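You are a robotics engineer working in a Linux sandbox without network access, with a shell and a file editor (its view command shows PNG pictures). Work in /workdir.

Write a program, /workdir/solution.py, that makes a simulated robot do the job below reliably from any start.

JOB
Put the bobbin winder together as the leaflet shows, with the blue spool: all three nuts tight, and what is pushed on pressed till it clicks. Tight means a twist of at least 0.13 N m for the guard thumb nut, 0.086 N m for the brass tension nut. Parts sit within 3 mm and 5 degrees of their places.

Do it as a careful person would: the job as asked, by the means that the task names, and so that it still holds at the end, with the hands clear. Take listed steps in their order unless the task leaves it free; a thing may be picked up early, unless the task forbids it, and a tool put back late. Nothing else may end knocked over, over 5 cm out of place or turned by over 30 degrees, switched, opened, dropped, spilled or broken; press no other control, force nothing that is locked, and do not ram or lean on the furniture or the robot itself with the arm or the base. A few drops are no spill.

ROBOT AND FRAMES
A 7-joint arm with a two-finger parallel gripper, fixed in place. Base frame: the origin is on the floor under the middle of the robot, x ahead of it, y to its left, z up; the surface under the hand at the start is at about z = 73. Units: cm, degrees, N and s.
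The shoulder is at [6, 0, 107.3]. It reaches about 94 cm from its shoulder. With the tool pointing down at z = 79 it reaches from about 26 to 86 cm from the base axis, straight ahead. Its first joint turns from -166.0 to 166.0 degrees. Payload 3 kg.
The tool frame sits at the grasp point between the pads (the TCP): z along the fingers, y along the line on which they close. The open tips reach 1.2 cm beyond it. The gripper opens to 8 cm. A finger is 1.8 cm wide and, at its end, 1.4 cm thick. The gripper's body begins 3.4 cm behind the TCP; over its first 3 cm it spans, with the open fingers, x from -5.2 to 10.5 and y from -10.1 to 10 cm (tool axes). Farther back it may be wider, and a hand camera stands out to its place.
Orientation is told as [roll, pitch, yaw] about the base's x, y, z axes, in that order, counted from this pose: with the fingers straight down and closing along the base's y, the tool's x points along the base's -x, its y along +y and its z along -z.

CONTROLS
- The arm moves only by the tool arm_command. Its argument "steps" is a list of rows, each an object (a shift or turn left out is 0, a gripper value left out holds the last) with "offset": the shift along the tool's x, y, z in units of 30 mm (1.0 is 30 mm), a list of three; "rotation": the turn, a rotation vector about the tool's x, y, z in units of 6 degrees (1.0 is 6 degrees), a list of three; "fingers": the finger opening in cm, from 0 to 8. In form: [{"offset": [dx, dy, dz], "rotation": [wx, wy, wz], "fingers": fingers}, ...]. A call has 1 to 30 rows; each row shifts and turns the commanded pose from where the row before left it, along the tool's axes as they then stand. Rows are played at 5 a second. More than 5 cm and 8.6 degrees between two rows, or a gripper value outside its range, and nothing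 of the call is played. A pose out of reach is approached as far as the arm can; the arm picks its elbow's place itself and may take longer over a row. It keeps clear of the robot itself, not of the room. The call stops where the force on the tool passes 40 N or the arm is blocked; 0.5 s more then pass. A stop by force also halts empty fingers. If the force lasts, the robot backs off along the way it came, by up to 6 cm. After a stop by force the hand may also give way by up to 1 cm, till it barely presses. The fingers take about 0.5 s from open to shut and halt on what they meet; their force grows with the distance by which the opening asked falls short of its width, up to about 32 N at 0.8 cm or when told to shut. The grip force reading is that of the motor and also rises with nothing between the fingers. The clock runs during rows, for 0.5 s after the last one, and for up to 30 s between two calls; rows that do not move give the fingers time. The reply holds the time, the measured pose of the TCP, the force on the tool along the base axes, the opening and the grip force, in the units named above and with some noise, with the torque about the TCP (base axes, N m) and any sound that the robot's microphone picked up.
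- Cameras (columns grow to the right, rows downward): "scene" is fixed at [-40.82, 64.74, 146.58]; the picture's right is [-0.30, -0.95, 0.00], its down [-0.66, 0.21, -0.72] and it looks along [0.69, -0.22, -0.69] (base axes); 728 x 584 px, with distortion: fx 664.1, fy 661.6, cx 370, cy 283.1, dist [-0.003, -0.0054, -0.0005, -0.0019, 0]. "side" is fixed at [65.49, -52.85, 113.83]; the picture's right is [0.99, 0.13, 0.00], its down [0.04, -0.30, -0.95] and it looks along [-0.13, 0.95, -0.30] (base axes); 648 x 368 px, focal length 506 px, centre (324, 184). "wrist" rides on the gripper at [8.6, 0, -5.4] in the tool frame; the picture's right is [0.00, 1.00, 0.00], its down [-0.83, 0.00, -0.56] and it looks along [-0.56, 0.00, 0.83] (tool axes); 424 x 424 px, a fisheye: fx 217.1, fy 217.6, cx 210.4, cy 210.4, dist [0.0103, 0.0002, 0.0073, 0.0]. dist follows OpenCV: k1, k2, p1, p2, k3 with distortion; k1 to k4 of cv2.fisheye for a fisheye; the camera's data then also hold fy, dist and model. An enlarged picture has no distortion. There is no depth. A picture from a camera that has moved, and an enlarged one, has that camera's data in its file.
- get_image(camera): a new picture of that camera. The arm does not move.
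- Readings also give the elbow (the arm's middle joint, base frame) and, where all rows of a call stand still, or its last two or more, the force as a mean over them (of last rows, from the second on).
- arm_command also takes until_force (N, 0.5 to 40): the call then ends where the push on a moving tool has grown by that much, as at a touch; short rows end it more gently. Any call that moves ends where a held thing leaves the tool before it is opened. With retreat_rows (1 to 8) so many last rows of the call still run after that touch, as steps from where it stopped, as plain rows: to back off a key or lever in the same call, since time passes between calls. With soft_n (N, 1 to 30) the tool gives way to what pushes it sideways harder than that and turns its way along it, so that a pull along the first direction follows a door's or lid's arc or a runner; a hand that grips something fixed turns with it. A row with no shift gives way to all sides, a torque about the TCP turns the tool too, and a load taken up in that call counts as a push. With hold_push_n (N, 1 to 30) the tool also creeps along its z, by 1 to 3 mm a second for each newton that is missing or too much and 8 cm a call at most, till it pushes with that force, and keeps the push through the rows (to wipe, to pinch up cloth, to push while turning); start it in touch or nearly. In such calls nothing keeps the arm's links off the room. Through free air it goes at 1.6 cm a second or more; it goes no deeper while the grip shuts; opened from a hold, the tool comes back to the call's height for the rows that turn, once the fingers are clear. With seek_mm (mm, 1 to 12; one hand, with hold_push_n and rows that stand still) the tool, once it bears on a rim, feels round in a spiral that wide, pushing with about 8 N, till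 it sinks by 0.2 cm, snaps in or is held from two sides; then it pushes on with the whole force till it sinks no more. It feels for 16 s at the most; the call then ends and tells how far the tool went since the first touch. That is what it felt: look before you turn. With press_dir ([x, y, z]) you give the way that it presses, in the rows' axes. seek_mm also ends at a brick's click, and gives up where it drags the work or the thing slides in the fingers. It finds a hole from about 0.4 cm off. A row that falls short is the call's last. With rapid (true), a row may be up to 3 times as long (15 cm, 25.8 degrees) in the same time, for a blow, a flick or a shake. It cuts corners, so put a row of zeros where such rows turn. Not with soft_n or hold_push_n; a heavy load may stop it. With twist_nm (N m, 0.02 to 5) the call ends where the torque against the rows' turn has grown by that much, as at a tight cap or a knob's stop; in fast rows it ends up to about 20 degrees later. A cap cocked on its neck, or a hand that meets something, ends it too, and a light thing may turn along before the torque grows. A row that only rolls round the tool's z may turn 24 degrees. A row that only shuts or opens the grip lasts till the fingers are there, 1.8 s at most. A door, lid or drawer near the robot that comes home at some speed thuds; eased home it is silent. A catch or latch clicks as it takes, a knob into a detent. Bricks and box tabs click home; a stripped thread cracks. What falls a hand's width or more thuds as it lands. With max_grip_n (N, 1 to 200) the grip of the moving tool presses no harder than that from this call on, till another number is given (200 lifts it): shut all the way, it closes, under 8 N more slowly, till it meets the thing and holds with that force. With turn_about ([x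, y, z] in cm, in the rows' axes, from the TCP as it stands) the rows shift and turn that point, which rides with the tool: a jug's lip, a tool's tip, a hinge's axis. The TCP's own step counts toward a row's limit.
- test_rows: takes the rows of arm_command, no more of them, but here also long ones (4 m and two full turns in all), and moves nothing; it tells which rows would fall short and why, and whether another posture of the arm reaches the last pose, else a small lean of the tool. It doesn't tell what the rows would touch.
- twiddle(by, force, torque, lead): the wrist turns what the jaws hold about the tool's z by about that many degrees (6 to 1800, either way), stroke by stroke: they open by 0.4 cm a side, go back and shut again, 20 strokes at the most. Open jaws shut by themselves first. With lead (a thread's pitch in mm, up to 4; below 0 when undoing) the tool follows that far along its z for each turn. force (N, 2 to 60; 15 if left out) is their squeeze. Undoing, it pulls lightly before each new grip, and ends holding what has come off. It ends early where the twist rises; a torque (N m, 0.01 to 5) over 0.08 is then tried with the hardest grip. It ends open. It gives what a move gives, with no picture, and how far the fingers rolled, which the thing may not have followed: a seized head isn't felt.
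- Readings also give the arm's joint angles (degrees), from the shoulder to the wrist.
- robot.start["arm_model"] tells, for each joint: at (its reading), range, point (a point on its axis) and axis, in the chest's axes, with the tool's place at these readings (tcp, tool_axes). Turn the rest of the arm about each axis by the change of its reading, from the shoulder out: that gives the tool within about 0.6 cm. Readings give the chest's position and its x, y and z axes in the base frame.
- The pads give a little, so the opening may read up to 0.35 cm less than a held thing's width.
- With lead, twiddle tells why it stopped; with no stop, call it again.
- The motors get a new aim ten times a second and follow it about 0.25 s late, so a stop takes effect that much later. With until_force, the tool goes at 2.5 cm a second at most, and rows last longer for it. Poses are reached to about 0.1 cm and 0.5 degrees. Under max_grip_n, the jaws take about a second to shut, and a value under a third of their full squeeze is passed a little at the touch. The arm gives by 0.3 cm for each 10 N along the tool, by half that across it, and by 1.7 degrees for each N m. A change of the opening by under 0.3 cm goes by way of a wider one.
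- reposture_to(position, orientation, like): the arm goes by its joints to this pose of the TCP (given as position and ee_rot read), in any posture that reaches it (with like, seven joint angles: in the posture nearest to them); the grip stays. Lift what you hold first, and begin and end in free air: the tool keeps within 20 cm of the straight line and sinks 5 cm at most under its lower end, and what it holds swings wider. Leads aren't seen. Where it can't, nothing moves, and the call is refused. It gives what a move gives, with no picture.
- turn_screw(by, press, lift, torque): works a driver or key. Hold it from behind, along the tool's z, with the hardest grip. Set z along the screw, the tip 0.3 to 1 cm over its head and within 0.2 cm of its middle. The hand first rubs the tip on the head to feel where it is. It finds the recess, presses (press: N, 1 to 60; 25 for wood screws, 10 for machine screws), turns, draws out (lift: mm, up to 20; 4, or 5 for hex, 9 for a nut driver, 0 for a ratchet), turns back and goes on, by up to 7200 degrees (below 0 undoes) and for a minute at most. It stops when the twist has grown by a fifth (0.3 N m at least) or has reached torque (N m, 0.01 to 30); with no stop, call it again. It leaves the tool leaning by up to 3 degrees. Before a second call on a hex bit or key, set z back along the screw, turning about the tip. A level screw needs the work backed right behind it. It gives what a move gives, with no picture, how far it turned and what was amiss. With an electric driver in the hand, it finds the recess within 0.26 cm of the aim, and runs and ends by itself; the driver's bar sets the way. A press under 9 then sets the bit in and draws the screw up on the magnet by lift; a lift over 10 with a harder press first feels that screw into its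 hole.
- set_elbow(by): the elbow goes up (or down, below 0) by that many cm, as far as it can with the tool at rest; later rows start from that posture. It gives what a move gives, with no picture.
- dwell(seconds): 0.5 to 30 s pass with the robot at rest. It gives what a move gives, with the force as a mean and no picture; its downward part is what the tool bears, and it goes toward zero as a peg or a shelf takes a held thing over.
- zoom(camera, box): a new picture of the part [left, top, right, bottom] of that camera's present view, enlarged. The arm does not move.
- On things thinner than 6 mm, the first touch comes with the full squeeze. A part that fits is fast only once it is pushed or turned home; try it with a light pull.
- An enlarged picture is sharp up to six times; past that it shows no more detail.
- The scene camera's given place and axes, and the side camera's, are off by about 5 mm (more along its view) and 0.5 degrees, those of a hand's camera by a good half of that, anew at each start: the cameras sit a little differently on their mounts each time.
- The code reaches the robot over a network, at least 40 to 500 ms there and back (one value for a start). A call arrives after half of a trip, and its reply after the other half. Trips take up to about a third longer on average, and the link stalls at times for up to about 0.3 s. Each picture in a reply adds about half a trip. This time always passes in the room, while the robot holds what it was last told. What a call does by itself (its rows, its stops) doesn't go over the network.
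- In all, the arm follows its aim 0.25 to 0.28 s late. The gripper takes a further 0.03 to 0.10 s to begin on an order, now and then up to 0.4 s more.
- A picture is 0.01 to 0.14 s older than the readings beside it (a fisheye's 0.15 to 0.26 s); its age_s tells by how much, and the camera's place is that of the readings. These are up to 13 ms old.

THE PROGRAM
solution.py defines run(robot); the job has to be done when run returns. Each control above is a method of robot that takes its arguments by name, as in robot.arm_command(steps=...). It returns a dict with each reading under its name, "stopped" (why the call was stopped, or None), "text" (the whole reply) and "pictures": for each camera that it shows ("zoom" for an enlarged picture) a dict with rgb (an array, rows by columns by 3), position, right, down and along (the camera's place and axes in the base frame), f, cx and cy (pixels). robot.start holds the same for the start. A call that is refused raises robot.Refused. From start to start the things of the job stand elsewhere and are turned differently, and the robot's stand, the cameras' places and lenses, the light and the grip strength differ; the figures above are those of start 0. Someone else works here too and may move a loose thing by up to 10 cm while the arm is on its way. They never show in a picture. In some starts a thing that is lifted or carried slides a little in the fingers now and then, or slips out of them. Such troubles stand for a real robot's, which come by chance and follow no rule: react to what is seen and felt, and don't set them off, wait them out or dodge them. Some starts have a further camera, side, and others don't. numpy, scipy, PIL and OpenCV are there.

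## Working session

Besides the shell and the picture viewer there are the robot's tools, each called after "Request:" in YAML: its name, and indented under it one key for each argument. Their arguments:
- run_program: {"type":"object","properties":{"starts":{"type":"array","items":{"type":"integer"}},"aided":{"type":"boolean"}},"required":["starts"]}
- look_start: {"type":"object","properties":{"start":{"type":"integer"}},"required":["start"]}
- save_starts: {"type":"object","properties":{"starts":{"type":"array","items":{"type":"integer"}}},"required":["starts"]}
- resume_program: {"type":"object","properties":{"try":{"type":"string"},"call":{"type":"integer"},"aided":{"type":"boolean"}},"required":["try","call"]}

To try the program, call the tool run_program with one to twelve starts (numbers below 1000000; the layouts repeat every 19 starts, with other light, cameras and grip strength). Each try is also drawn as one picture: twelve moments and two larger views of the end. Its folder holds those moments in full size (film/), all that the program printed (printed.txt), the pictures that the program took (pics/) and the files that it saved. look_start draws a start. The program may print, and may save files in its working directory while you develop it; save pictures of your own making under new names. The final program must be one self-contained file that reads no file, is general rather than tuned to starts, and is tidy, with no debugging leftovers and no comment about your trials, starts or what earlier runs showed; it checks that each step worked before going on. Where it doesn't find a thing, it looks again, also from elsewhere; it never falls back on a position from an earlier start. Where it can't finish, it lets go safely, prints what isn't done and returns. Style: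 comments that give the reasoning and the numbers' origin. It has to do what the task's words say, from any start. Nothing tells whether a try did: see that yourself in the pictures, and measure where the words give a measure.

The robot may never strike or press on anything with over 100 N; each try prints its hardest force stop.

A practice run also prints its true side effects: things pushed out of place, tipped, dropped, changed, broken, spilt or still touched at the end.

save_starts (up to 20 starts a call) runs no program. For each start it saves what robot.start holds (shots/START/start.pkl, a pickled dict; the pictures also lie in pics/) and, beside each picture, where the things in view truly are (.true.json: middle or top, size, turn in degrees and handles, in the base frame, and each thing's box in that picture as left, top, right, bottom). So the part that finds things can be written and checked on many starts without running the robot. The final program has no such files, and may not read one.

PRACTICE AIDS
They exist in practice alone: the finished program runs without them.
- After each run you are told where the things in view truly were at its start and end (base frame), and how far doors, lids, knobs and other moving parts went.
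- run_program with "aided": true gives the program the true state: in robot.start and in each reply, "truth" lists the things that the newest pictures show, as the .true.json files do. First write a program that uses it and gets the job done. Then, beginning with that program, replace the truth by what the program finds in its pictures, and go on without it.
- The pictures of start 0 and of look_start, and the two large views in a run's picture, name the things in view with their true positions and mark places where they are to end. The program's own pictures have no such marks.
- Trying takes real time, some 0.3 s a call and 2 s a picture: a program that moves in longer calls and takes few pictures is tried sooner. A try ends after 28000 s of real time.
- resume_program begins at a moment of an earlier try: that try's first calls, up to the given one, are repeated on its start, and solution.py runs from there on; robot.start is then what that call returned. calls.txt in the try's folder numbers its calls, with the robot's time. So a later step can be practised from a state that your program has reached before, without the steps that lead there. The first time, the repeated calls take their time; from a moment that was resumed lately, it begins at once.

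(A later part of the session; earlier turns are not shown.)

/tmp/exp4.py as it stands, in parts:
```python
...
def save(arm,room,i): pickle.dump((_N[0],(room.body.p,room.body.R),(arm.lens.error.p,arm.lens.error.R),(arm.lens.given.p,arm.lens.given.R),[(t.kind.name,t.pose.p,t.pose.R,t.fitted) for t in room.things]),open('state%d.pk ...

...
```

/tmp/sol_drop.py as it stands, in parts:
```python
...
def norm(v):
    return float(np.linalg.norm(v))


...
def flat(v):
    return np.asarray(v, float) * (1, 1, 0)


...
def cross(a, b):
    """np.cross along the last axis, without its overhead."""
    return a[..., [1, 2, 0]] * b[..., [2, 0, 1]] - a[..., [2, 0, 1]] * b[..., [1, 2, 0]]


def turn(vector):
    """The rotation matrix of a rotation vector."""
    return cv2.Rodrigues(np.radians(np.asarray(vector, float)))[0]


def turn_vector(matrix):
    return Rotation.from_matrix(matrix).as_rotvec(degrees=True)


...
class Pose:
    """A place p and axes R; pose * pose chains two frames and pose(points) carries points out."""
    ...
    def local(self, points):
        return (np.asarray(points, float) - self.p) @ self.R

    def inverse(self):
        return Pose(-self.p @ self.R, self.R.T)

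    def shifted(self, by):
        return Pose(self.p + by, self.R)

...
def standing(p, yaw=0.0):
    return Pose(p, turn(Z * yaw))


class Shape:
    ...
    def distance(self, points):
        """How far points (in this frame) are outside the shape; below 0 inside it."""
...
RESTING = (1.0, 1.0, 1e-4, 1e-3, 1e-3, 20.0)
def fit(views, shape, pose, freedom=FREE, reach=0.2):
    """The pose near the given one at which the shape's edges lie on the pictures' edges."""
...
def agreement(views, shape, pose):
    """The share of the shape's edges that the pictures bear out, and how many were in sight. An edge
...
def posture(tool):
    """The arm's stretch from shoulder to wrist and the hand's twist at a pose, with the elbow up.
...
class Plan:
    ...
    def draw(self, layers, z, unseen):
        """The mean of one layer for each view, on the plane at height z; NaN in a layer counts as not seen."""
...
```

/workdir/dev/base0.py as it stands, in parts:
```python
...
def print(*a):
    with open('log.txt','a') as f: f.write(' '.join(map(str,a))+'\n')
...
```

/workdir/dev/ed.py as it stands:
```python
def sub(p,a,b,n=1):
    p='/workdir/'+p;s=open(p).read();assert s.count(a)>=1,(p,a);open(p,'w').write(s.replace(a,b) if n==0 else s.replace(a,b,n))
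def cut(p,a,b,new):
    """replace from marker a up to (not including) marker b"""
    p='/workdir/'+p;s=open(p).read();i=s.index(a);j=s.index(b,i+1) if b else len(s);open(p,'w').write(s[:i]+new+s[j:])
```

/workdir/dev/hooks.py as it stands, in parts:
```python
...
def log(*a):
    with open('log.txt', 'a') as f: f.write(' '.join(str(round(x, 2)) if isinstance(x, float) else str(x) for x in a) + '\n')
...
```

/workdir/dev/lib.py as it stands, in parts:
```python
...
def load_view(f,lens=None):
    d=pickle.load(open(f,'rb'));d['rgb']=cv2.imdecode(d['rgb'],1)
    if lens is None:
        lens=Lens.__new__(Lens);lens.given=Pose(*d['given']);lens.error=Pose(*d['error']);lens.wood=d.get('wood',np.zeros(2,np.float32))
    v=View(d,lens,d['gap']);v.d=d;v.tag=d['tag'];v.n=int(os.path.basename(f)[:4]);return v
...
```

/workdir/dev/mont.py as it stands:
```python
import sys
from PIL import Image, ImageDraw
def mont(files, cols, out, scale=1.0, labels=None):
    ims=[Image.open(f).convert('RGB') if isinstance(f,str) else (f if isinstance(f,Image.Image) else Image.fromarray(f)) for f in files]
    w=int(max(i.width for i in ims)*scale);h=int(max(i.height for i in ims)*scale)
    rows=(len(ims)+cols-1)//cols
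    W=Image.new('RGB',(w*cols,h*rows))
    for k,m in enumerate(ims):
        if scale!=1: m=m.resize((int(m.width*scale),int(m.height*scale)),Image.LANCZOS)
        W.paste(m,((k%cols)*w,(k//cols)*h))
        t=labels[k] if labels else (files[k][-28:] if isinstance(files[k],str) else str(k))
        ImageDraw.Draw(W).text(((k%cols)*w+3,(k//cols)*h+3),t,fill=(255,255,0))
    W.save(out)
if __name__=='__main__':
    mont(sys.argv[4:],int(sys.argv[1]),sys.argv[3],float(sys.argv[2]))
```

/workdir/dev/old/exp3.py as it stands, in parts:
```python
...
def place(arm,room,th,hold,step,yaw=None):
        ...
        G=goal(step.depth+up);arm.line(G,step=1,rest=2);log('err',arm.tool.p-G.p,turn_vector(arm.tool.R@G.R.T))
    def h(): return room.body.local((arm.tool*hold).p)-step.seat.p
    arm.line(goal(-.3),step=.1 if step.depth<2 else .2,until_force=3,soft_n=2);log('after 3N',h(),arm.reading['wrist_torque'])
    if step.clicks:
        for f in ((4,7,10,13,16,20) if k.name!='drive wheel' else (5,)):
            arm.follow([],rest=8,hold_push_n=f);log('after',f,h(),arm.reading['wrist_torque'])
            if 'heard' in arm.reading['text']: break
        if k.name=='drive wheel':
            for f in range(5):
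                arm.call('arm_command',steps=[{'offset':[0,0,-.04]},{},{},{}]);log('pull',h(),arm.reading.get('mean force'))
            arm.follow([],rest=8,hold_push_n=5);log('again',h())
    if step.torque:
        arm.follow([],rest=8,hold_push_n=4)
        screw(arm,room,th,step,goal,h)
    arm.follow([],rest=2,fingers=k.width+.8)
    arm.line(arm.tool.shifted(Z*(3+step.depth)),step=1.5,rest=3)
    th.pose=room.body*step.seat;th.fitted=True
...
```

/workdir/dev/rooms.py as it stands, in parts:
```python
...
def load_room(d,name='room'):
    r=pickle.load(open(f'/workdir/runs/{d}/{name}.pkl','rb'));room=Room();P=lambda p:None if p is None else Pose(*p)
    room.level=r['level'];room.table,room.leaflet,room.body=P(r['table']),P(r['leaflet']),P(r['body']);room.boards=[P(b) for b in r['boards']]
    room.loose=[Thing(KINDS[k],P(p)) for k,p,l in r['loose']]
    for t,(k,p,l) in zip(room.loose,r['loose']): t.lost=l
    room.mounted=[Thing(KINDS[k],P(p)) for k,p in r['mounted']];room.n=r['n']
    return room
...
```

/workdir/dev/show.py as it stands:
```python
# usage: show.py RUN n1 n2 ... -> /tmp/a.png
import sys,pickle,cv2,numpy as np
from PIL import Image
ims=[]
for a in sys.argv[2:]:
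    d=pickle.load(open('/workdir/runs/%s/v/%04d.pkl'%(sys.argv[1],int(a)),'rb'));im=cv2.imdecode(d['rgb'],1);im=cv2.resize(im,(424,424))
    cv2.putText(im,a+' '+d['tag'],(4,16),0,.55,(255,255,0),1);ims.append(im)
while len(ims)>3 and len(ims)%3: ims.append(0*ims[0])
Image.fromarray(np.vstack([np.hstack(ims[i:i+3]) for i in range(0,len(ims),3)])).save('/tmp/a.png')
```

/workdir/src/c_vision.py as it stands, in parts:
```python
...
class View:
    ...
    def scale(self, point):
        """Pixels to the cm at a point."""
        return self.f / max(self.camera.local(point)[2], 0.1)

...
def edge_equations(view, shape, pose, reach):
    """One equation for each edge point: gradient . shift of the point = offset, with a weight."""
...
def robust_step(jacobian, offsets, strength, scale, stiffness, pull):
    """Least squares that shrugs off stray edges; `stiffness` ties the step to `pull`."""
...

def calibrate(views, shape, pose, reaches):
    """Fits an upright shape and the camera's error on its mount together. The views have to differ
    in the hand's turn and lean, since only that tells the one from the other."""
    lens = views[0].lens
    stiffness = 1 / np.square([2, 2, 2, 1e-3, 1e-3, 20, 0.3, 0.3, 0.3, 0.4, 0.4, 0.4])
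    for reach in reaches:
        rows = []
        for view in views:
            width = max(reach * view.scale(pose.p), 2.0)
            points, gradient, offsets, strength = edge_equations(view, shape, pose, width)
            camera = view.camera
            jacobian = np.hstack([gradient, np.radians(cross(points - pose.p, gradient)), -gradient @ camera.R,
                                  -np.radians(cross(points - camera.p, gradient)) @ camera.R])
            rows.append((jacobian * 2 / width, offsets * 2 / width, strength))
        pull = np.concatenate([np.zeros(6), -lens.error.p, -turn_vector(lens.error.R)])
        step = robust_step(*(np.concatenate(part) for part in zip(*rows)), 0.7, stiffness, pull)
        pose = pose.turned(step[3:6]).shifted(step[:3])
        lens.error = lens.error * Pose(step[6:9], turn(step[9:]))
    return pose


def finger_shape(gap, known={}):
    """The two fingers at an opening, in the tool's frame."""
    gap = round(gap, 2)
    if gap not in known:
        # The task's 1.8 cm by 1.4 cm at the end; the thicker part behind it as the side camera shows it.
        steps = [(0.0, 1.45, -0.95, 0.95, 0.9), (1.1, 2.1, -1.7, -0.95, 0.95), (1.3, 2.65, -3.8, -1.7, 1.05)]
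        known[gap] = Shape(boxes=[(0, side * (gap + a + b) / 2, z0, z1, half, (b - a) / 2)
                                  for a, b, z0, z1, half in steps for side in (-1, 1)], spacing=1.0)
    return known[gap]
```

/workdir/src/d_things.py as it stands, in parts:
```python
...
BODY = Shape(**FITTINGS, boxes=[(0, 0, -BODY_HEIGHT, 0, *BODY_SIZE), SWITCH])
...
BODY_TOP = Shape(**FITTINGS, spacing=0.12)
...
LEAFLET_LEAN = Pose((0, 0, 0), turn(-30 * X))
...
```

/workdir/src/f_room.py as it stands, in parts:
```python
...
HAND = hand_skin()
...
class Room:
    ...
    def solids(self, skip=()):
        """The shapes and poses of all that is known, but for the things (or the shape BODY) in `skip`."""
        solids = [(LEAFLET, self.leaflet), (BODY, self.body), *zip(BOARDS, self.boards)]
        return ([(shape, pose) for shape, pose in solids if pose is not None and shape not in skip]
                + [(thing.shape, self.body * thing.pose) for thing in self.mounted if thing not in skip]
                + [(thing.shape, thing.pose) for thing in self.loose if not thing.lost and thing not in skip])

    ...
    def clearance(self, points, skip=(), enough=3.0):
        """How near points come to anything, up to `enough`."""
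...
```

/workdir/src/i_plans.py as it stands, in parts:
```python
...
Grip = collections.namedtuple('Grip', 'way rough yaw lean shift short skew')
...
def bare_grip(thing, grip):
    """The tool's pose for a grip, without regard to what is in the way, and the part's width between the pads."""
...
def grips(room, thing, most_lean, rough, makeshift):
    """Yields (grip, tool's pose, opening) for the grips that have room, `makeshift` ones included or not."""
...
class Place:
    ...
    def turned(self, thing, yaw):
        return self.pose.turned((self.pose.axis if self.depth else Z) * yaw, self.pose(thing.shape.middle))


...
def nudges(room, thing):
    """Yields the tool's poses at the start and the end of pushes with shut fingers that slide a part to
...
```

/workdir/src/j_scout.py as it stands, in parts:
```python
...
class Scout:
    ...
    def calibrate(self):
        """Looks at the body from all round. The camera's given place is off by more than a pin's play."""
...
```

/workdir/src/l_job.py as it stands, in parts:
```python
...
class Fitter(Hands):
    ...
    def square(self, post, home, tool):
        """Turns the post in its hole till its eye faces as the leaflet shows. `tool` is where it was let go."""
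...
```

```bash
cd /workdir; cat dev/lib.py; grep -B22 "^CAL" runs/023_start35/log.txt | grep look | cut -c1-60; cat dev/rooms.py | head -40
```

```text
import glob,pickle,sys,os
for _f in sorted(glob.glob('/workdir/src/*.py')): exec(compile(open(_f).read(),_f,'exec'))
sys.path.insert(0,'/workdir/dev')
from mont import mont
def tool_of(r): return Pose(r['position'],Rotation.from_euler('xyz',r['ee_rot'],degrees=True).as_matrix()@TOOL_DOWN)
def old_views(run,start):
    st=pickle.load(open(f'/workdir/shots/{start}/start.pkl','rb'))
    lens=Lens(st['pictures']['wrist'],tool_of(st))
    S=pickle.load(open(f'/workdir/runs/{run}/shots.pkl','rb'))
    return {s['name']:View(s,lens,8.0) for s in S if s['name']!='fish'},lens,S[0].get('truth')
def draw(view,items,k=2,crop=None):
    im=cv2.resize(view.rgb,None,fx=k,fy=k,interpolation=cv2.INTER_CUBIC)
    for shape,pose in items:
        _,uv,n=view.outline(shape,pose)
        for u in uv: cv2.circle(im,(int(round(((u[0]+.5)*k-.5)*4)),int(round(((u[1]+.5)*k-.5)*4))),3,(0,255,0),-1,cv2.LINE_AA,2)
    if crop is not None:
        c=(view.project(crop[0])*k).astype(int);h=int(crop[1]*view.scale(crop[0])*k)
        im=cv2.copyMakeBorder(im,h,h,h,h,cv2.BORDER_CONSTANT);c=np.clip(c,0,im.shape[0]-2*h-1)
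        im=cv2.resize(im[c[1]:c[1]+2*h,c[0]:c[0]+2*h],(crop[2],crop[2]),interpolation=cv2.INTER_AREA)
    return im
np.set_printoptions(precision=3,suppress=True,linewidth=160)
def load_view(f,lens=None):
    d=pickle.load(open(f,'rb'));d['rgb']=cv2.imdecode(d['rgb'],1)
    if lens is None:
        lens=Lens.__new__(Lens);lens.given=Pose(*d['given']);lens.error=Pose(*d['error']);lens.wood=d.get('wood',np.zeros(2,np.float32))
    v=View(d,lens,d['gap']);v.d=d;v.tag=d['tag'];v.n=int(os.path.basename(f)[:4]);return v
def load_run(run):
    fs=sorted(glob.glob(f'/workdir/runs/{run}/v/*.pkl'));lens=load_view(fs[-1]).lens
    return [load_view(f,lens) for f in fs],lens
   #26 look  [ 49.83 -13.97  73.  ] 17
   #27 look  [ 77.46 -22.77  73.  ] 19
   #30 look  [29.83 51.28 78.2 ] 6.5
   #31 look  [35.76 43.23 78.2 ] 6.5
   #33 look  [29.83 51.28 78.2 ] 6.5
   #34 look  [35.76 43.23 78.2 ] 6.5
   #36 look  [29.83 51.28 78.2 ] 6.5
   #37 look  [35.76 43.23 78.2 ] 6.5
   #39 look  [29.83 51.28 78.2 ] 6.5
   #40 look  [35.76 43.23 78.2 ] 6.5
   #42 look  [29.83 51.28 78.2 ] 6.5
   #43 look  [35.76 43.23 78.2 ] 6.5
   #45 look  [29.83 51.28 78.2 ] 6.5
   #46 look  [35.76 43.23 78.2 ] 6.5
exec(open('/workdir/dev/data.py').read())
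def load_room(d,name='room'):
    r=pickle.load(open(f'/workdir/runs/{d}/{name}.pkl','rb'));room=Room();P=lambda p:None if p is None else Pose(*p)
    room.level=r['level'];room.table,room.leaflet,room.body=P(r['table']),P(r['leaflet']),P(r['body']);room.boards=[P(b) for b in r['boards']]
    room.loose=[Thing(KINDS[k],P(p)) for k,p,l in r['loose']]
    for t,(k,p,l) in zip(room.loose,r['loose']): t.lost=l
    room.mounted=[Thing(KINDS[k],P(p)) for k,p in r['mounted']];room.n=r['n']
    return room
def check_room(room,s):
    T=truth(s);out=[]
    for th in room.loose:
        if th.lost: out.append('LOST '+th.kind.name);continue
        c=[t for t in T if t['kind']==th.kind.name]
        if c:
            t=min(c,key=lambda t:norm(t['centre']-th.middle));e=norm(flat(t['centre']-th.middle));dz=th.middle[2]-room.level+73-t['centre'][2]
            dt=min(abs(th.pose.tilt-t['tilt']),abs(180-th.pose.tilt-t['tilt']) if th.kind.reversible else 999)
            if e>(.4 if t['tilt']<60 or th.kind.reversible else .8) or abs(dz)>.25 or dt>6: out.append('%s ERR %.1f dz %.1f tilt %d/%d'%(th.kind.name,e,dz,th.pose.tilt,t['tilt']))
    return '; '.join(out)
```

```bash
cd /workdir; cat > /tmp/cal35.py <<'E'
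exec(open('/workdir/dev/rooms.py').read())
run='023_start35';room=load_room(run,'room0')
vs=[load_view(f'runs/{run}/v/{n:04d}.pkl') for n in (30,31,33,34,36,37,39,40,42,43,45,46)]
lens=vs[0].lens
for v in vs: v.lens=lens
L=pickle.load(open(f'runs/{run}/lens.pkl','rb'));lens.error=Pose(*L['error'])
print([round(agreement([v],BODY_TOP,room.body)[0],2) for v in vs])
ims=[cv2.resize(draw(v,[(BODY,room.body)],2),(424,424),interpolation=cv2.INTER_AREA) for v in vs]
from PIL import Image
Image.fromarray(np.vstack([np.hstack(ims[i:i+3]) for i in range(0,6,3)])).save('/tmp/a.png')
for v in vs:
    p=fit([v],BODY_TOP,room.body,RESTING,0.4);print(v.n,p.p-room.body.p,round(p.yaw-room.body.yaw,2),round(agreement([v],BODY_TOP,p)[0],2))
pose=room.body
for i in range(4):
    pose=calibrate(vs,BODY_TOP,pose,[.3,.2,.2,.1,.1,.05,.05]);print(pose.p,pose.yaw,lens.error.p,turn_vector(lens.error.R),agreement(vs,BODY_TOP,pose))
E
python3 /tmp/cal35.py
```

```text
[0.24, 0.24, 0.71, 0.75, 0.77, 0.79, 0.77, 0.71, 0.37, 0.38, 0.29, 0.23]
30 [-0.144 -0.275 -0.   ] 0.0 0.74
31 [-0.147 -0.271 -0.   ] 0.01 0.75
33 [ 0.02  -0.013 -0.   ] -0.06 0.74
34 [ 0.01  -0.008 -0.   ] -0.02 0.76
36 [-0.003  0.01   0.   ] 0.06 0.78
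37 [ 0.004 -0.008  0.   ] -0.02 0.8
39 [-0.004  0.009 -0.   ] 0.04 0.78
40 [-0.001 -0.005 -0.   ] 0.05 0.72
42 [-0.275  0.146  0.   ] 0.02 0.79
43 [-0.267  0.145 -0.   ] 0.01 0.76
45 [-0.231 -0.091  0.   ] -1.64 0.41
46 [-0.118 -0.073 -0.   ] 0.63 0.23
[32.527 46.927 77.298] -53.52381989874298 [ 0.03  -0.048 -0.082] [ 0.565  0.088 -0.127] (0.5239001164961183, 6200)
[32.376 46.9   77.271] -53.524550785930415 [ 0.131 -0.182 -0.107] [ 0.484  0.116 -0.094] (0.7582916740782809, 6184)
[32.376 46.9   77.271] -53.52463570348306 [ 0.131 -0.182 -0.107] [ 0.484  0.117 -0.094] (0.7584855733125926, 6184)
[32.376 46.9   77.271] -53.52436389408822 [ 0.131 -0.182 -0.107] [ 0.484  0.117 -0.094] (0.7584052971245743, 6184)
```

```bash
cd /workdir; cp -r src dev/old/src_023; cat > /tmp/e1.py <<'E'
exec(open('/workdir/dev/ed.py').read())
cut('src/c_vision.py','def calibrate(views','def finger_shape','''def calibrate(views, shape, pose):
    """Fits an upright shape and the camera's error on its mount together. The views have to differ in the
    hand's turn and lean, since only that tells the one from the other. Each finds its edges by a fit of its
    own, so that those which happen to agree at first can't outvote the others."""
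    lens = views[0].lens
    stiffness = 1 / np.square([2, 2, 2, 1e-3, 1e-3, 20, 0.3, 0.3, 0.3, 0.4, 0.4, 0.4])
    for reach in (0.8, 0.6, 0.4, 0.2, 0.1, 0.05):
        rows = []
        for view in views:
            own = max((fit([view], shape, pose, RESTING, far) for far in (reach, reach / 2)),
                      key=lambda own: agreement([view], shape, own)[0])
            points, gradient, offsets, strength = edge_equations(view, shape, own, 2.0)
            offsets += (gradient * (points - pose(own.local(points)))).sum(1)
            camera, width = view.camera, max(reach * view.scale(pose.p), 2.0)
            jacobian = np.hstack([gradient, np.radians(cross(points - pose.p, gradient)), -gradient @ camera.R,
                                  -np.radians(cross(points - camera.p, gradient)) @ camera.R])
            rows.append((jacobian * 2 / width, offsets * 2 / width, strength))
        pull = np.concatenate([np.zeros(6), -lens.error.p, -turn_vector(lens.error.R)])
        step = robust_step(*(np.concatenate(part) for part in zip(*rows)), 0.7, stiffness, pull)
        pose = pose.turned(step[3:6]).shifted(step[:3])
        lens.error = lens.error * Pose(step[6:9], turn(step[9:]))
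    return pose


''')
E
cat dev/ed.py; python3 /tmp/e1.py; cat > dev/caltest.py <<'E'
exec(open('/workdir/dev/rooms.py').read())
import re,time
rng=np.random.default_rng(0)
for d in sorted(glob.glob('runs/02[03]_*')+glob.glob('runs/019_*'))[int(sys.argv[1])::2]:
    run=d[5:];room=load_room(run,'room0');txt=open(d+'/log.txt').read().split('\nCAL')[0]
    ns=[int(n) for n in re.findall(r'#(\d+) look .* 6\.5',txt)][-12:]
    vs=[load_view(f'{d}/v/{n:04d}.pkl') for n in ns];lens=vs[0].lens
    for v in vs: v.lens=lens
    out=[]
    for k in range(3):
        lens.error=Pose();p0=standing(flat(room.body.p+rng.normal(0,.3,3))+Z*77.2,room.body.yaw+rng.normal(0,1));t=time.time()
        p=calibrate(vs,BODY_TOP,p0);m=[agreement([v],BODY_TOP,p)[0] for v in vs]
        out.append('%.2f/%.2f d%.2f'%(min(m),np.mean(m),norm(p.p-room.body.p)))
    print(run,out,lens.error.p.round(2),turn_vector(lens.error.R).round(2),'%.1fs'%(time.time()-t),flush=True)
E
python3 dev/caltest.py 0 > /tmp/c0 & python3 dev/caltest.py 1 > /tmp/c1; wait; cat /tmp/c0 /tmp/c1
```

```text
def sub(p,a,b,n=1):
    p='/workdir/'+p;s=open(p).read();assert s.count(a)>=1,(p,a);open(p,'w').write(s.replace(a,b) if n==0 else s.replace(a,b,n))
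def cut(p,a,b,new):
    """replace from marker a up to (not including) marker b"""
    p='/workdir/'+p;s=open(p).read();i=s.index(a);j=s.index(b,i+1) if b else len(s);open(p,'w').write(s[:i]+new+s[j:])
019_start12 ['0.75/0.81 d0.00', '0.75/0.81 d0.00', '0.33/0.68 d0.43'] [-0.22  0.04  0.1 ] [-0.37 -0.5   0.27] 2.6s
019_start5 ['0.20/0.32 d0.82', '0.69/0.74 d0.00', '0.69/0.74 d0.00'] [ 0.04  0.15 -0.07] [-0.02 -0.08 -0.05] 2.8s
019_start8 ['0.74/0.79 d0.00', '0.74/0.79 d0.00', '0.74/0.79 d0.00'] [ 0.21  0.03 -0.36] [ 0.09  0.23 -0.02] 2.6s
020_start10 ['0.66/0.78 d0.00', '0.21/0.33 d0.20', '0.66/0.78 d0.00'] [ 0.45  0.06 -0.74] [-0.08 -0.27  0.31] 2.6s
020_start13 ['0.72/0.75 d0.00', '0.72/0.75 d0.00', '0.72/0.75 d0.00'] [ 0.01  0.29 -0.02] [ 0.23 -0.45 -0.02] 2.8s
020_start6 ['0.69/0.77 d0.00', '0.69/0.77 d0.00', '0.29/0.46 d0.15'] [0.2  0.11 0.02] [-0.13 -0.5   2.39] 2.6s
023_start11 ['0.71/0.78 d0.00', '0.71/0.78 d0.00', '0.71/0.78 d0.00'] [ 0.17 -0.05 -0.05] [-0.08 -0.05  0.12] 2.6s
023_start23 ['0.74/0.79 d0.00', '0.74/0.79 d0.00', '0.74/0.79 d0.00'] [-0.24  0.05 -0.14] [-0.18  0.03 -0.09] 2.6s
023_start35 ['0.71/0.76 d0.22', '0.25/0.52 d0.08', '0.71/0.76 d0.22'] [ 0.13 -0.18 -0.11] [ 0.48  0.12 -0.08] 2.5s
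023_start37 ['0.61/0.77 d0.00', '0.61/0.77 d0.00', '0.61/0.77 d0.00'] [ 0.05  0.1  -0.03] [ 0.47 -0.38  0.39] 2.5s
019_start2 ['0.70/0.77 d0.00', '0.70/0.77 d0.00', '0.70/0.77 d0.00'] [ 0.02 -0.13  0.29] [-0.12  0.25 -0.1 ] 2.5s
019_start7 ['0.18/0.37 d0.30', '0.77/0.80 d0.00', '0.77/0.80 d0.00'] [-0.06  0.19 -0.05] [-0.11  0.26 -0.16] 2.9s
020_start1 ['0.66/0.71 d0.00', '0.67/0.71 d0.00', '0.67/0.71 d0.00'] [-0.03  0.22  0.22] [-0.08 -0.34  0.17] 2.7s
020_start11 ['0.71/0.78 d0.00', '0.71/0.78 d0.00', '0.71/0.78 d0.00'] [ 0.11 -0.08 -0.09] [-0.17  0.1  -0.11] 2.7s
020_start14 ['0.68/0.73 d0.00', '0.68/0.73 d0.00', '0.68/0.73 d0.00'] [-0.35 -0.12  0.26] [0.18 0.15 0.19] 2.7s
020_start9 ['0.69/0.74 d0.00', '0.69/0.74 d0.00', '0.69/0.74 d0.00'] [ 0.28 -0.03 -0.06] [-0.14  0.03 -0.25] 2.8s
023_start13 ['0.71/0.75 d0.00', '0.71/0.75 d0.00', '0.71/0.75 d0.00'] [ 0.02  0.29 -0.01] [ 0.23 -0.47 -0.06] 2.5s
023_start34 ['0.75/0.80 d0.00', '0.42/0.55 d0.07', '0.75/0.80 d0.00'] [ 0.22 -0.36  0.25] [-0.2  -0.09  0.02] 2.6s
023_start36 ['0.73/0.78 d0.00', '0.73/0.78 d0.00', '0.34/0.61 d0.02'] [-0.01  0.29  0.33] [ 0.34 -0.6   1.01] 2.5s
023_start6 ['0.67/0.76 d0.00', '0.67/0.76 d0.00', '0.67/0.76 d0.00'] [ 0.01 -0.17  0.39] [-0.36 -0.13 -0.07] 2.6s
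```

```bash
cd /workdir; cat > /tmp/e1.py <<'E'
exec(open('/workdir/dev/ed.py').read())
sub('src/c_vision.py','def calibrate(views, shape, pose):','def calibrate(views, shape, pose, reaches):')
sub('src/c_vision.py','for reach in (0.8, 0.6, 0.4, 0.2, 0.1, 0.05):','for reach in reaches:')
sub('dev/caltest.py','p=calibrate(vs,BODY_TOP,p0)','p=calibrate(vs,BODY_TOP,calibrate(vs,BODY,p0,[1.0,0.7,0.5,0.3]),[0.3,0.2,0.1,0.05])')
sub('dev/caltest.py','range(3)','range(5)')
E
python3 /tmp/e1.py; python3 dev/caltest.py 0 > /tmp/c0 & python3 dev/caltest.py 1 > /tmp/c1; wait; cat /tmp/c0 /tmp/c1 | cut -c1-125
```

```text
019_start12 ['0.75/0.81 d0.00', '0.75/0.81 d0.00', '0.75/0.81 d0.00', '0.75/0.81 d0.00', '0.75/0.81 d0.00'] [-0.27 -0.08  0.4
019_start5 ['0.69/0.74 d0.00', '0.69/0.74 d0.00', '0.69/0.74 d0.00', '0.69/0.74 d0.00', '0.69/0.74 d0.00'] [ 0.04  0.15 -0.07
019_start8 ['0.74/0.79 d0.00', '0.74/0.79 d0.00', '0.74/0.79 d0.00', '0.74/0.79 d0.00', '0.74/0.79 d0.00'] [ 0.21  0.03 -0.36
020_start10 ['0.66/0.78 d0.00', '0.66/0.78 d0.00', '0.66/0.78 d0.00', '0.66/0.78 d0.00', '0.66/0.78 d0.00'] [ 0.45  0.06 -0.7
020_start13 ['0.72/0.75 d0.00', '0.72/0.75 d0.00', '0.72/0.75 d0.00', '0.72/0.75 d0.00', '0.72/0.75 d0.00'] [ 0.01  0.29 -0.0
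020_start6 ['0.69/0.77 d0.00', '0.69/0.77 d0.00', '0.69/0.77 d0.00', '0.69/0.77 d0.00', '0.69/0.77 d0.00'] [-0.03 -0.16  0.37
023_start11 ['0.71/0.78 d0.00', '0.71/0.78 d0.00', '0.71/0.78 d0.00', '0.71/0.78 d0.00', '0.71/0.78 d0.00'] [ 0.17 -0.05 -0.0
023_start23 ['0.74/0.79 d0.00', '0.74/0.79 d0.00', '0.74/0.79 d0.00', '0.74/0.79 d0.00', '0.74/0.79 d0.00'] [-0.24  0.05 -0.1
023_start35 ['0.71/0.76 d0.22', '0.71/0.76 d0.22', '0.71/0.76 d0.22', '0.71/0.76 d0.22', '0.71/0.76 d0.22'] [ 0.13 -0.18 -0.1
023_start37 ['0.61/0.77 d0.00', '0.61/0.77 d0.00', '0.61/0.77 d0.00', '0.61/0.77 d0.00', '0.61/0.77 d0.00'] [ 0.05  0.1  -0.0
019_start2 ['0.70/0.77 d0.00', '0.70/0.77 d0.00', '0.70/0.77 d0.00', '0.70/0.77 d0.00', '0.70/0.77 d0.00'] [ 0.02 -0.13  0.29
019_start7 ['0.77/0.80 d0.00', '0.77/0.80 d0.00', '0.77/0.80 d0.00', '0.77/0.80 d0.00', '0.77/0.80 d0.00'] [-0.06  0.19 -0.05
020_start1 ['0.67/0.71 d0.00', '0.67/0.71 d0.00', '0.66/0.71 d0.00', '0.67/0.71 d0.00', '0.67/0.71 d0.00'] [-0.03  0.22  0.22
020_start11 ['0.71/0.78 d0.00', '0.71/0.78 d0.00', '0.71/0.78 d0.00', '0.71/0.78 d0.00', '0.71/0.78 d0.00'] [ 0.11 -0.08 -0.0
020_start14 ['0.68/0.73 d0.00', '0.68/0.73 d0.00', '0.68/0.73 d0.00', '0.68/0.73 d0.00', '0.68/0.73 d0.00'] [-0.35 -0.12  0.2
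020_start9 ['0.69/0.74 d0.00', '0.69/0.74 d0.00', '0.69/0.74 d0.00', '0.69/0.74 d0.00', '0.69/0.74 d0.00'] [ 0.28 -0.03 -0.06
023_start13 ['0.71/0.75 d0.00', '0.71/0.75 d0.00', '0.71/0.75 d0.00', '0.71/0.75 d0.00', '0.71/0.75 d0.00'] [ 0.02  0.29 -0.0
023_start34 ['0.75/0.80 d0.00', '0.75/0.80 d0.00', '0.75/0.80 d0.00', '0.75/0.80 d0.00', '0.75/0.80 d0.00'] [ 0.22 -0.36  0.2
023_start36 ['0.73/0.78 d0.00', '0.73/0.78 d0.00', '0.73/0.78 d0.00', '0.73/0.78 d0.00', '0.73/0.78 d0.00'] [-0.12  0.06  0.4
023_start6 ['0.67/0.76 d0.00', '0.67/0.76 d0.00', '0.67/0.76 d0.00', '0.67/0.76 d0.00', '0.67/0.76 d0.00'] [ 0.01 -0.17  0.39
```

```bash
cd /workdir; python3 - <<'E'
import glob,re,collections
out=collections.defaultdict(list)
for d in sorted(glob.glob('runs/02[03]_*')):
    if d.endswith('35'): continue
    L=open(d+'/log.txt').read().split('\nSTEP 0 ')[-1].split('\n');best={}
    for i,l in enumerate(L):
        if l.startswith('SEED'):
            for k,m in re.findall(r"\('([a-z ]+)', ([\d.]+)",l): best[k]=max(best.get(k,0),float(m))
        if l.startswith('MOVE'):
            k=l[5:l.index(' [')]
            if k in best:
                nxt=next((x for x in L[i+1:] if x.startswith(('GRIP','STUCK'))),'')
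                out[k].append('%.2f%s'%(best[k],'' if nxt.startswith('GRIP') else '!'))
            best={}
for k,v in out.items(): print(k,sorted(v)[:14],len(v))
E
sed -n '/^STEP 3 /,/^STEP 4/p' runs/023_start6/log.txt | grep -E "^[A-Z]" | sed 's/np.float64//g; s/np.int64//g' | cut -c1-170 | head -24; sed -n '/^STEP 12 /,$p' runs/023_start6/log.txt | grep -E "^(SEED|MEAS)" | cut -c1-120 | sort | uniq | head -20; cat dev/droptest.py
```

```text
motor pulley ['0.54', '0.55', '0.58', '0.58', '0.63', '0.66', '0.67', '0.73', '0.75', '0.76', '0.77', '0.80', '0.82', '0.82'] 20
thumb nut ['0.54', '0.69', '0.78', '0.78', '0.78', '0.78', '0.78', '0.78!', '0.79', '0.79', '0.79', '0.80', '0.80', '0.81'] 15
guide post ['0.44', '0.45', '0.46!', '0.53', '0.54', '0.55', '0.55', '0.55!', '0.57', '0.57', '0.57', '0.57', '0.61', '0.62'] 16
speed knob ['0.51', '0.62', '0.68', '0.71', '0.73'] 5
bobbin ['0.63', '0.65', '0.79', '0.79'] 4
spring ['0.74', '0.78', '0.81', '0.83', '0.84', '0.84', '0.85', '0.85'] 8
brass nut ['0.70', '0.74', '0.80', '0.83'] 4
spool pin ['0.48!', '0.49', '0.50!', '0.51!', '0.51!', '0.52!', '0.53!', '0.55', '0.55', '0.57', '0.57!', '0.58', '0.60', '0.62'] 17
felt pad ['0.71', '0.77', '0.86', '0.87'] 4
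blue spool ['0.62', '0.73', '0.74', '0.77', '0.83', '0.83', '0.86'] 7
drive wheel ['0.36!', '0.47', '0.65', '0.72', '0.75', '0.76', '0.77', '0.77', '0.78', '0.79', '0.79', '0.80'] 12
tension disc ['0.61', '0.70', '0.71', '0.73', '0.78', '0.78', '0.79', '0.80', '0.83', '0.86', '0.87'] 11
spool cap ['0.81', '0.84', '0.86', '0.89', '0.95'] 5
wheel guard ['0.35!', '0.35!', '0.37!', '0.41', '0.41!', '0.43!', '0.45!', '0.45!', '0.45!', '0.46!', '0.77', '0.80', '0.81', '0.84'] 15
STEP 3 thumb nut call 239 t 500.8 cpu 100.25
MOVE thumb nut [67.23 44.61 72.99] tilt 0.4 yaw 90.1 r 75.76 (0.3, 1.3) (False, (150), 0, 0, 0, 0) None
MEASURE thumb nut [67.25 44.64 72.99] tilt 0.0 yaw 90.1 moved [0.02 0.02 0.  ] 0.89
STUCK the thumb nut lies otherwise than it seemed to
STUCK there is no way to take the thumb nut as it lies
SEED [67.25 44.64 73.99] 1.6 [('thumb nut', 0.78, 0)]
SEED [68.45 29.04 73.99] 7.0 [('thumb nut', 0.09, 95)]
STUCK there is no way to take the thumb nut as it lies
SEED [67.23 44.62 73.99] 1.6 [('thumb nut', 0.78, 0)]
SEED [69.33 30.22 73.99] 5.3 [('thumb nut', 0.08, 104)]
MOVE thumb nut [67.24 44.61 72.98] tilt 0.3 yaw 89.4 r 75.76 (0.3, 1.3) (False, (150), 0, 0, 0, 0) None
MEASURE thumb nut [67.23 44.62 72.99] tilt 0.0 yaw 89.4 moved [-0.01  0.01  0.01] 0.9
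STUCK the thumb nut lies otherwise than it seemed to
STUCK there is no way to take the thumb nut as it lies
SEED [67.23 44.62 73.99] 1.6 [('thumb nut', 0.79, 0)]
SEED [69.63 30.22 73.99] 5.3 [('thumb nut', 0.08, 100)]
MOVE thumb nut [67.25 44.63 72.97] tilt 0.3 yaw 88.7 r 75.78 (0.3, 1.3) (False, (150), 0, 0, 0, 0) None
MEASURE thumb nut [67.28 44.61 72.99] tilt 0.0 yaw 88.7 moved [ 0.03 -0.02  0.02] 0.91
MEASURE thumb nut [67.25 44.6  72.99] tilt 0.0 yaw 88.7 moved [-0.03 -0.   -0.  ] 0.9
GRIP thumb nut 2.05 2.25 43.1 miss [-0.02  0.05  0.04] [0.01 0.   0.  ]
NOTE injected drop thumb nut [54.78 46.06 84.99] body frame [-0.02  3.02  7.8 ] gap 0.0
THREAD injected drop
STUCK injected drop
NOTE close thumb nut [54.73 46.08 79.01] tilt 1.7 yaw -48.5 [0.36, 0.2]
MEASURE spool pin [34.43 53.62 73.99] tilt 0.0 yaw -43.3 moved [-0.03 -0.02 -0.06] 0.81
MEASURE spool pin [34.45 53.63 73.99] tilt 0.0 yaw -43.3 moved [ 0.02  0.01 -0.  ] 0.84
MEASURE spool pin [53.54 64.99 74.16] tilt 96.8 yaw 37.2 moved [-0.03  0.14 -0.08] 0.44
SEED [35.24 53.63 73.99] 1.5 []
SEED [39.74 51.83 73.99] 1.9 [('spool pin', 0.32, 95)]
SEED [41.32 69.06 73.99] 2.1 [('spool pin', 0.2, 94)]
SEED [44.84 56.93 73.99] 4.0 [('spool pin', 0.32, 95)]
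SEED [54.74 63.23 73.99] 6.9 [('spool pin', 0.53, 93)]
SEED [54.88 63.65 73.99] 7.0 [('spool pin', 0.57, 94)]
SEED [54.89 63.38 73.99] 6.7 [('spool pin', 0.57, 94)]
SEED [55.02 63.58 73.99] 6.9 [('spool pin', 0.57, 94)]
SEED [55.02 63.59 73.99] 6.9 [('spool pin', 0.56, 94)]
SEED [55.02 63.59 73.99] 6.9 [('spool pin', 0.56, 95)]
SEED [55.02 63.6  73.99] 6.9 [('spool pin', 0.55, 94)]
SEED [55.02 63.6  73.99] 6.9 [('spool pin', 0.57, 94)]
SEED [55.02 63.6  73.99] 7.0 [('spool pin', 0.56, 97)]
SEED [55.03 63.6  73.99] 7.0 [('spool pin', 0.58, 94)]
SEED [55.03 63.61 73.99] 6.9 [('spool pin', 0.56, 97)]
SEED [55.11 63.45 73.99] 6.7 [('spool pin', 0.56, 94)]
SEED [55.12 63.36 73.99] 6.7 [('spool pin', 0.55, 94)]
exec(open('/workdir/dev/rooms.py').read())
import time,signal
def _h(*a): raise TimeoutError
signal.signal(signal.SIGALRM,_h)
rng=np.random.default_rng(int(sys.argv[1]));N=int(sys.argv[2]);tot=collections.Counter();bad=collections.Counter()
def rest(room,th,pose):
    sh=th.shape
    if len(sh.boxes): t=0
    else: t=toppling(sh)[int(round(pose.tilt))]
    R=turn(Z*bearing(pose.axis))@turn(Y*t) if not len(sh.boxes) else turn(Z*pose.yaw)
    m=pose(sh.middle);return lying(sh,R,flat(m)+Z*room.ground(m))
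for n in range(N):
    s=rng.integers(19);k=rng.integers(16);room=load_room('rooms',str(s));t0=time.time()
    for step in STEPS[:k]:
        th=next((t for t in room.loose if t.kind is step.kind),None);th.pose=room.body*step.seat;room.fix(th,step)
    step=STEPS[k];th=next(t for t in room.loose if t.kind is step.kind);sh=th.shape
    if th.pose is None: continue
    a,b=th.middle,room.body(step.seat.p)
    for _ in range(300):
        p=flat(a+(b-a)*rng.uniform(0,1.05)+rng.normal(0,3,3));tilt=rng.choice([0] if len(sh.boxes) else [t for t in resting_tilts(sh) if not(sh in SPIGOTS and t%180==0)])
        pose=lying(sh,turn(Z*rng.uniform(0,360))@turn(Y*tilt),p+Z*room.ground(p))
        if np.ptp(room.ground(pose(sh.points)))<.1 and room.clearance(pose(sh.corners)+.05*Z,[th])>0.01 and radius(p)<86: break
    else: print('nosample',step.kind.name);continue
    th.pose=pose;th.lost=False;where='body' if pose.p[2]>room.level+3.9 and sh.lowest(pose)>room.level+3 else 'table';txt='';ok=False
    q=room.body.local(th.middle)
    for n in range(7):
        signal.alarm(60)
        try: plan=best_move(room,th,step,n>0,lambda m:True)
        except TimeoutError: txt+=' TIMEOUT';plan=None
        signal.alarm(0)
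        if plan is None and 'nudge' not in txt:
            t1=time.time();nu=next(nudges(room,th),None);txt+=' (nudge %s %.0fs)'%(nu and (room.body.R.T@(nu[1].p-nu[0].p)).round(1),time.time()-t1)
            if nu: th.pose=rest(room,th,th.pose.shifted(nu[1].p-nu[0].p));continue
        if plan is None: txt+=' NOPLAN r%.0f tilt%.0f'%(radius(th.middle),th.pose.tilt);break
        th.pose,g,tool,place,there=plan
        txt+=' [t%.0f %sL%d%s%s]'%(th.pose.tilt,'R' if g.rough else '',g.lean,(' sk%d'%g.skew if g.skew else '')+(' short' if g.short else ''),' ->t%.0f'%place.pose.tilt if place else '')
        if place is None: ok=True;break
        th.pose=there*gripped(th,g,tool)
        th.pose=standing(place.pose.p,th.pose.yaw) if place.depth else rest(room,th,th.pose)
    tot[where]+=1;bad[where]+=not ok
    if not ok or 'nudge' in txt or len(sys.argv)>3 or time.time()-t0>12: print(s,k,step.kind.name,where,q.round(1),txt,'%.0fs'%(time.time()-t0),flush=True)
print(dict(bad),dict(tot))
```

```bash
cd /workdir; cat > /tmp/t6.py <<'E'
exec(open('/workdir/dev/rooms.py').read())
room=load_room('023_start6','room3');r0=load_room('023_start6','room0')
for r in (r0,room): print([(t.pose.p.round(1),r.body.local(t.pose.p).round(1)) for t in r.loose if t.kind.name=='thumb nut'])
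print('leaflet',room.leaflet.p,room.leaflet.yaw,'body',room.body.p,room.body.yaw,[(t.kind.name,room.body.local(t.pose.p).round(1)) for t in room.loose if norm(t.pose.p-room.body.p)<25])
th=min((t for t in room.loose if t.kind.name=='thumb nut'),key=lambda t:norm(t.pose.p-(67.2,44.6,73)))
th.pose=standing((67.25,44.64,72.99))
print([(g.yaw,g.lean,g.short,round(room.clearance(t(HAND)),2),o) for g,t,o in grips(room,th,62,True,True)])
print((room.leaflet*LEAFLET_LEAN.inverse()).local(th.pose.p))
print(list(itertools.islice(nudges(room,th),1)))
E
python3 /tmp/t6.py; python3 dev/show.py 023_start6 $(sed -n '/^STEP 3 /,/^STEP 4/p' runs/023_start6/log.txt | grep "look find" | head -2 | sed 's/.*#\([0-9]*\) .*/\1/')  $(sed -n '/^STEP 12 /,$p' runs/023_start6/log.txt | grep -E "look seed \[5[45]|look pick \[5" | sed -n '1,2p;8,9p' | sed 's/.*#\([0-9]*\) .*/\1/')
```

```text
[(array([59. , 13.2, 73.8]), array([ 27.5, -15.6,  -3.4])), (array([67.2, 44.6, 73. ]), array([ 9.4, 11.4, -4.2]))]
[(array([59. , 13.2, 73.8]), array([ 27.4, -15.6,  -3.4])), (array([67.2, 44.6, 73. ]), array([ 9.3, 11.4, -4.2]))]
leaflet [60.242 60.027 72.992] -46.71125140375266 body [52.53  44.048 77.192] -48.535795469540325 [('thumb nut', array([ 9.3, 11.4, -4.2])), ('tension disc', array([-17.5, -16.6,  -2.6])), ('spool pin', array([-19.2,  -7.2,  -3.1])), ('blue spool', array([-16.4, -11.5,  -3.4])), ('spool cap', array([ -0.1, -11.7,  -4.2]))]
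[]
[16.005 -5.449 -0.002]
[]
```

View /tmp/a.png

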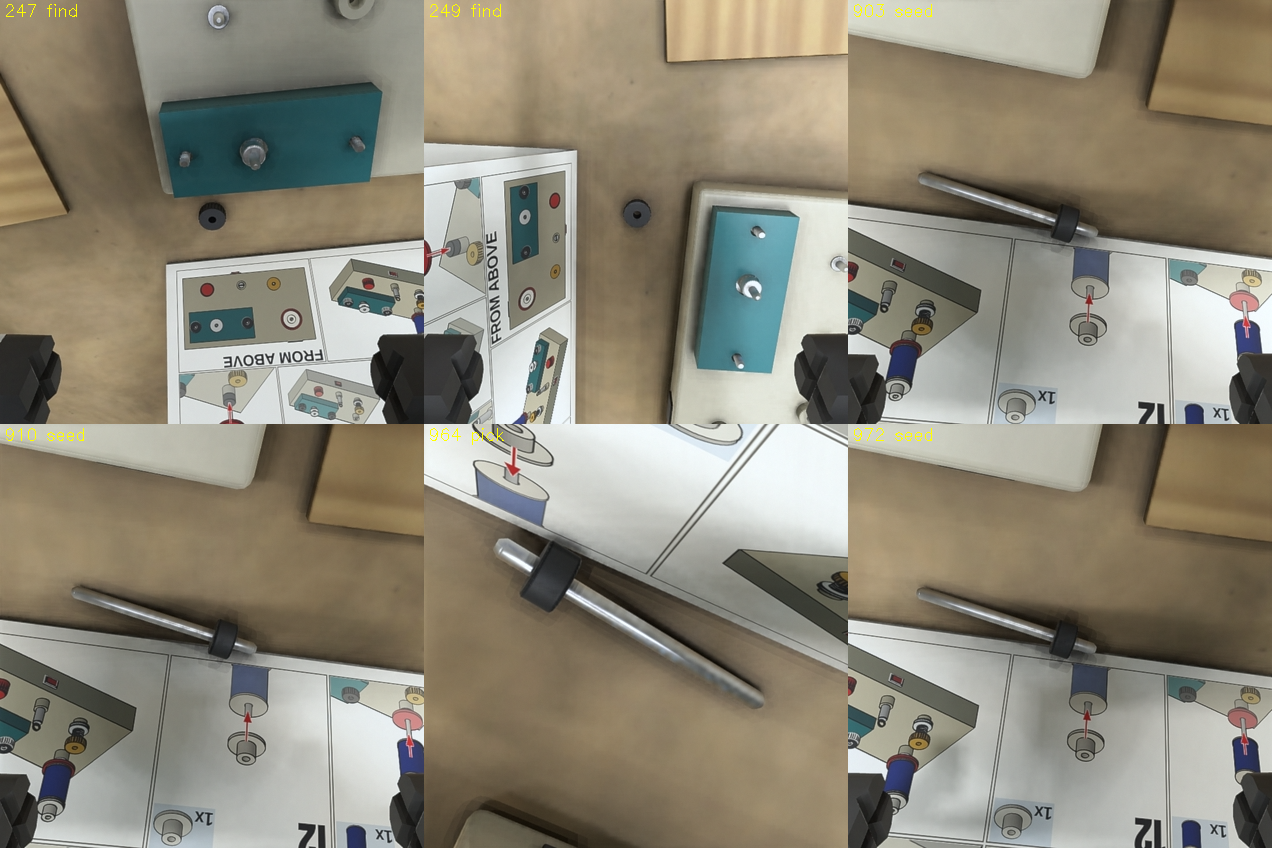

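```bash
cd /workdir; cat >> /tmp/t6.py <<'E'
print('----')
for lean in (-25,-15,-8,0,8,15,25):
    res=[]
    for yaw in range(0,360,5):
        g=Grip(th.kind,False,yaw,lean,0,0,0);t,w=bare_grip(th,g)
        res.append((round(room.clearance(t(HAND)),2),yaw,round(posture(t)[0],1),int(posture(t)[1])))
    print(lean,sorted(res)[::-1][:4])
g=Grip(th.kind,False,150,0,0,0,0);t,w=bare_grip(th,g);P=t(HAND)
for sh,po in room.solids([th]):
    d=sh.distance(po.local(P))
    if d.min()<1.2: print(round(d.min(),2),HAND[d.argmin()],po.p)
E
python3 /tmp/t6.py | sed -n '/----/,$p' | sed 's/np.float64//g'; cat dev/plantest.py
```

```text
----
-25 [((0.34), 135, 77.5, 7), ((0.3), 130, 77.5, 3), ((0.25), 160, 76.1, 28), ((0.23), 140, 77.3, 11)]
-15 [((1.39), 135, 73.5, 7), ((1.35), 130, 73.6, 3), ((1.28), 140, 73.4, 12), ((1.2), 145, 73.3, 16)]
-8 [((0.66), 150, 70.7, 21), ((0.6), 140, 70.8, 12), ((0.6), 135, 70.9, 8), ((0.59), 145, 70.8, 17)]
0 [((0.34), 95, 68.1, -31), ((0.29), 150, 68.1, 23), ((0.22), 125, 68.1, -1), ((0.18), 135, 68.1, 8)]
8 [((-0.01), 355, 70.0, 224), ((-0.01), 130, 65.5, 4), ((-0.01), 85, 66.2, -47), ((-0.02), 190, 67.0, 71)]
15 [((-0.0), 315, 73.5, 187), ((-0.04), 320, 73.4, 192), ((-0.04), 300, 73.6, 174), ((-0.04), 180, 65.6, 70)]
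25 [((0.15), 315, 77.5, 187), ((0.11), 310, 77.5, 183), ((0.04), 335, 76.5, 204), ((0.04), 295, 77.4, 170)]
0.29 [ 8.34  1.4  -5.96] [52.53  44.048 77.192]
0.4 [ 9.6  1.4 -5. ] [58.155 42.212 77.191]
exec(open('/workdir/dev/rooms.py').read())
import time
for s in map(int,sys.argv[1:]):
    room=load_room('rooms',str(s));out=[];t0=time.time()
    for step in STEPS:
        th=next((t for t in room.loose if t.kind is step.kind and not t.lost),None);txt=''
        for n in range(4):
            if th is None: break
            plan=best_move(room,th,step,n>0,lambda m:True)
            if plan is None: txt+=' NOPLAN r%.0f tilt%.0f'%(radius(th.middle),th.pose.tilt);break
            th.pose,g,tool,place,there=plan;rough=g.rough;_,_,op=take(room,th,g)
            if abs(g.lean)>15 and not(th.shape is FELT and abs(g.lean)==35) or place or not(easy_twist(tool) and easy_twist(there)) or g.shift or g.skew or op<th.kind.width+1.2:
                txt+=' [r%.0f t%.0f L%d%s%s%s%s]'%(radius(th.middle),th.pose.tilt,g.lean,' sh%.1f'%g.shift if g.shift else '',(' sk%d'%g.skew if g.skew else '')+(' short' if g.short else ''),' narrow' if op<th.kind.width+1.2 else '',(' ->rest t%.0f'%place.pose.tilt if place else '')+('' if easy_twist(tool) and easy_twist(there) else ' TW %d %d'%(posture(tool)[1],posture(there)[1])))
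            if place is None: break
            th.pose=there*tool.inverse()*th.pose if rough else standing(place.pose.p*(1,1,0)+Z*(place.pose.p[2] if place.pose.tilt<1 else room.ground(place.pose.p)),(there*gripped(th,g,tool)).yaw)
        if txt: out.append(step.kind.name+txt)
        if th: room.loose.remove(th)
        m=Thing(step.kind,step.seat);room.mounted.append(m)
    print(s,'%.0fs'%(time.time()-t0),'seats r<=%.0f'%max(radius(room.body(st.seat.p)) for st in STEPS),'; '.join(out),flush=True)
```

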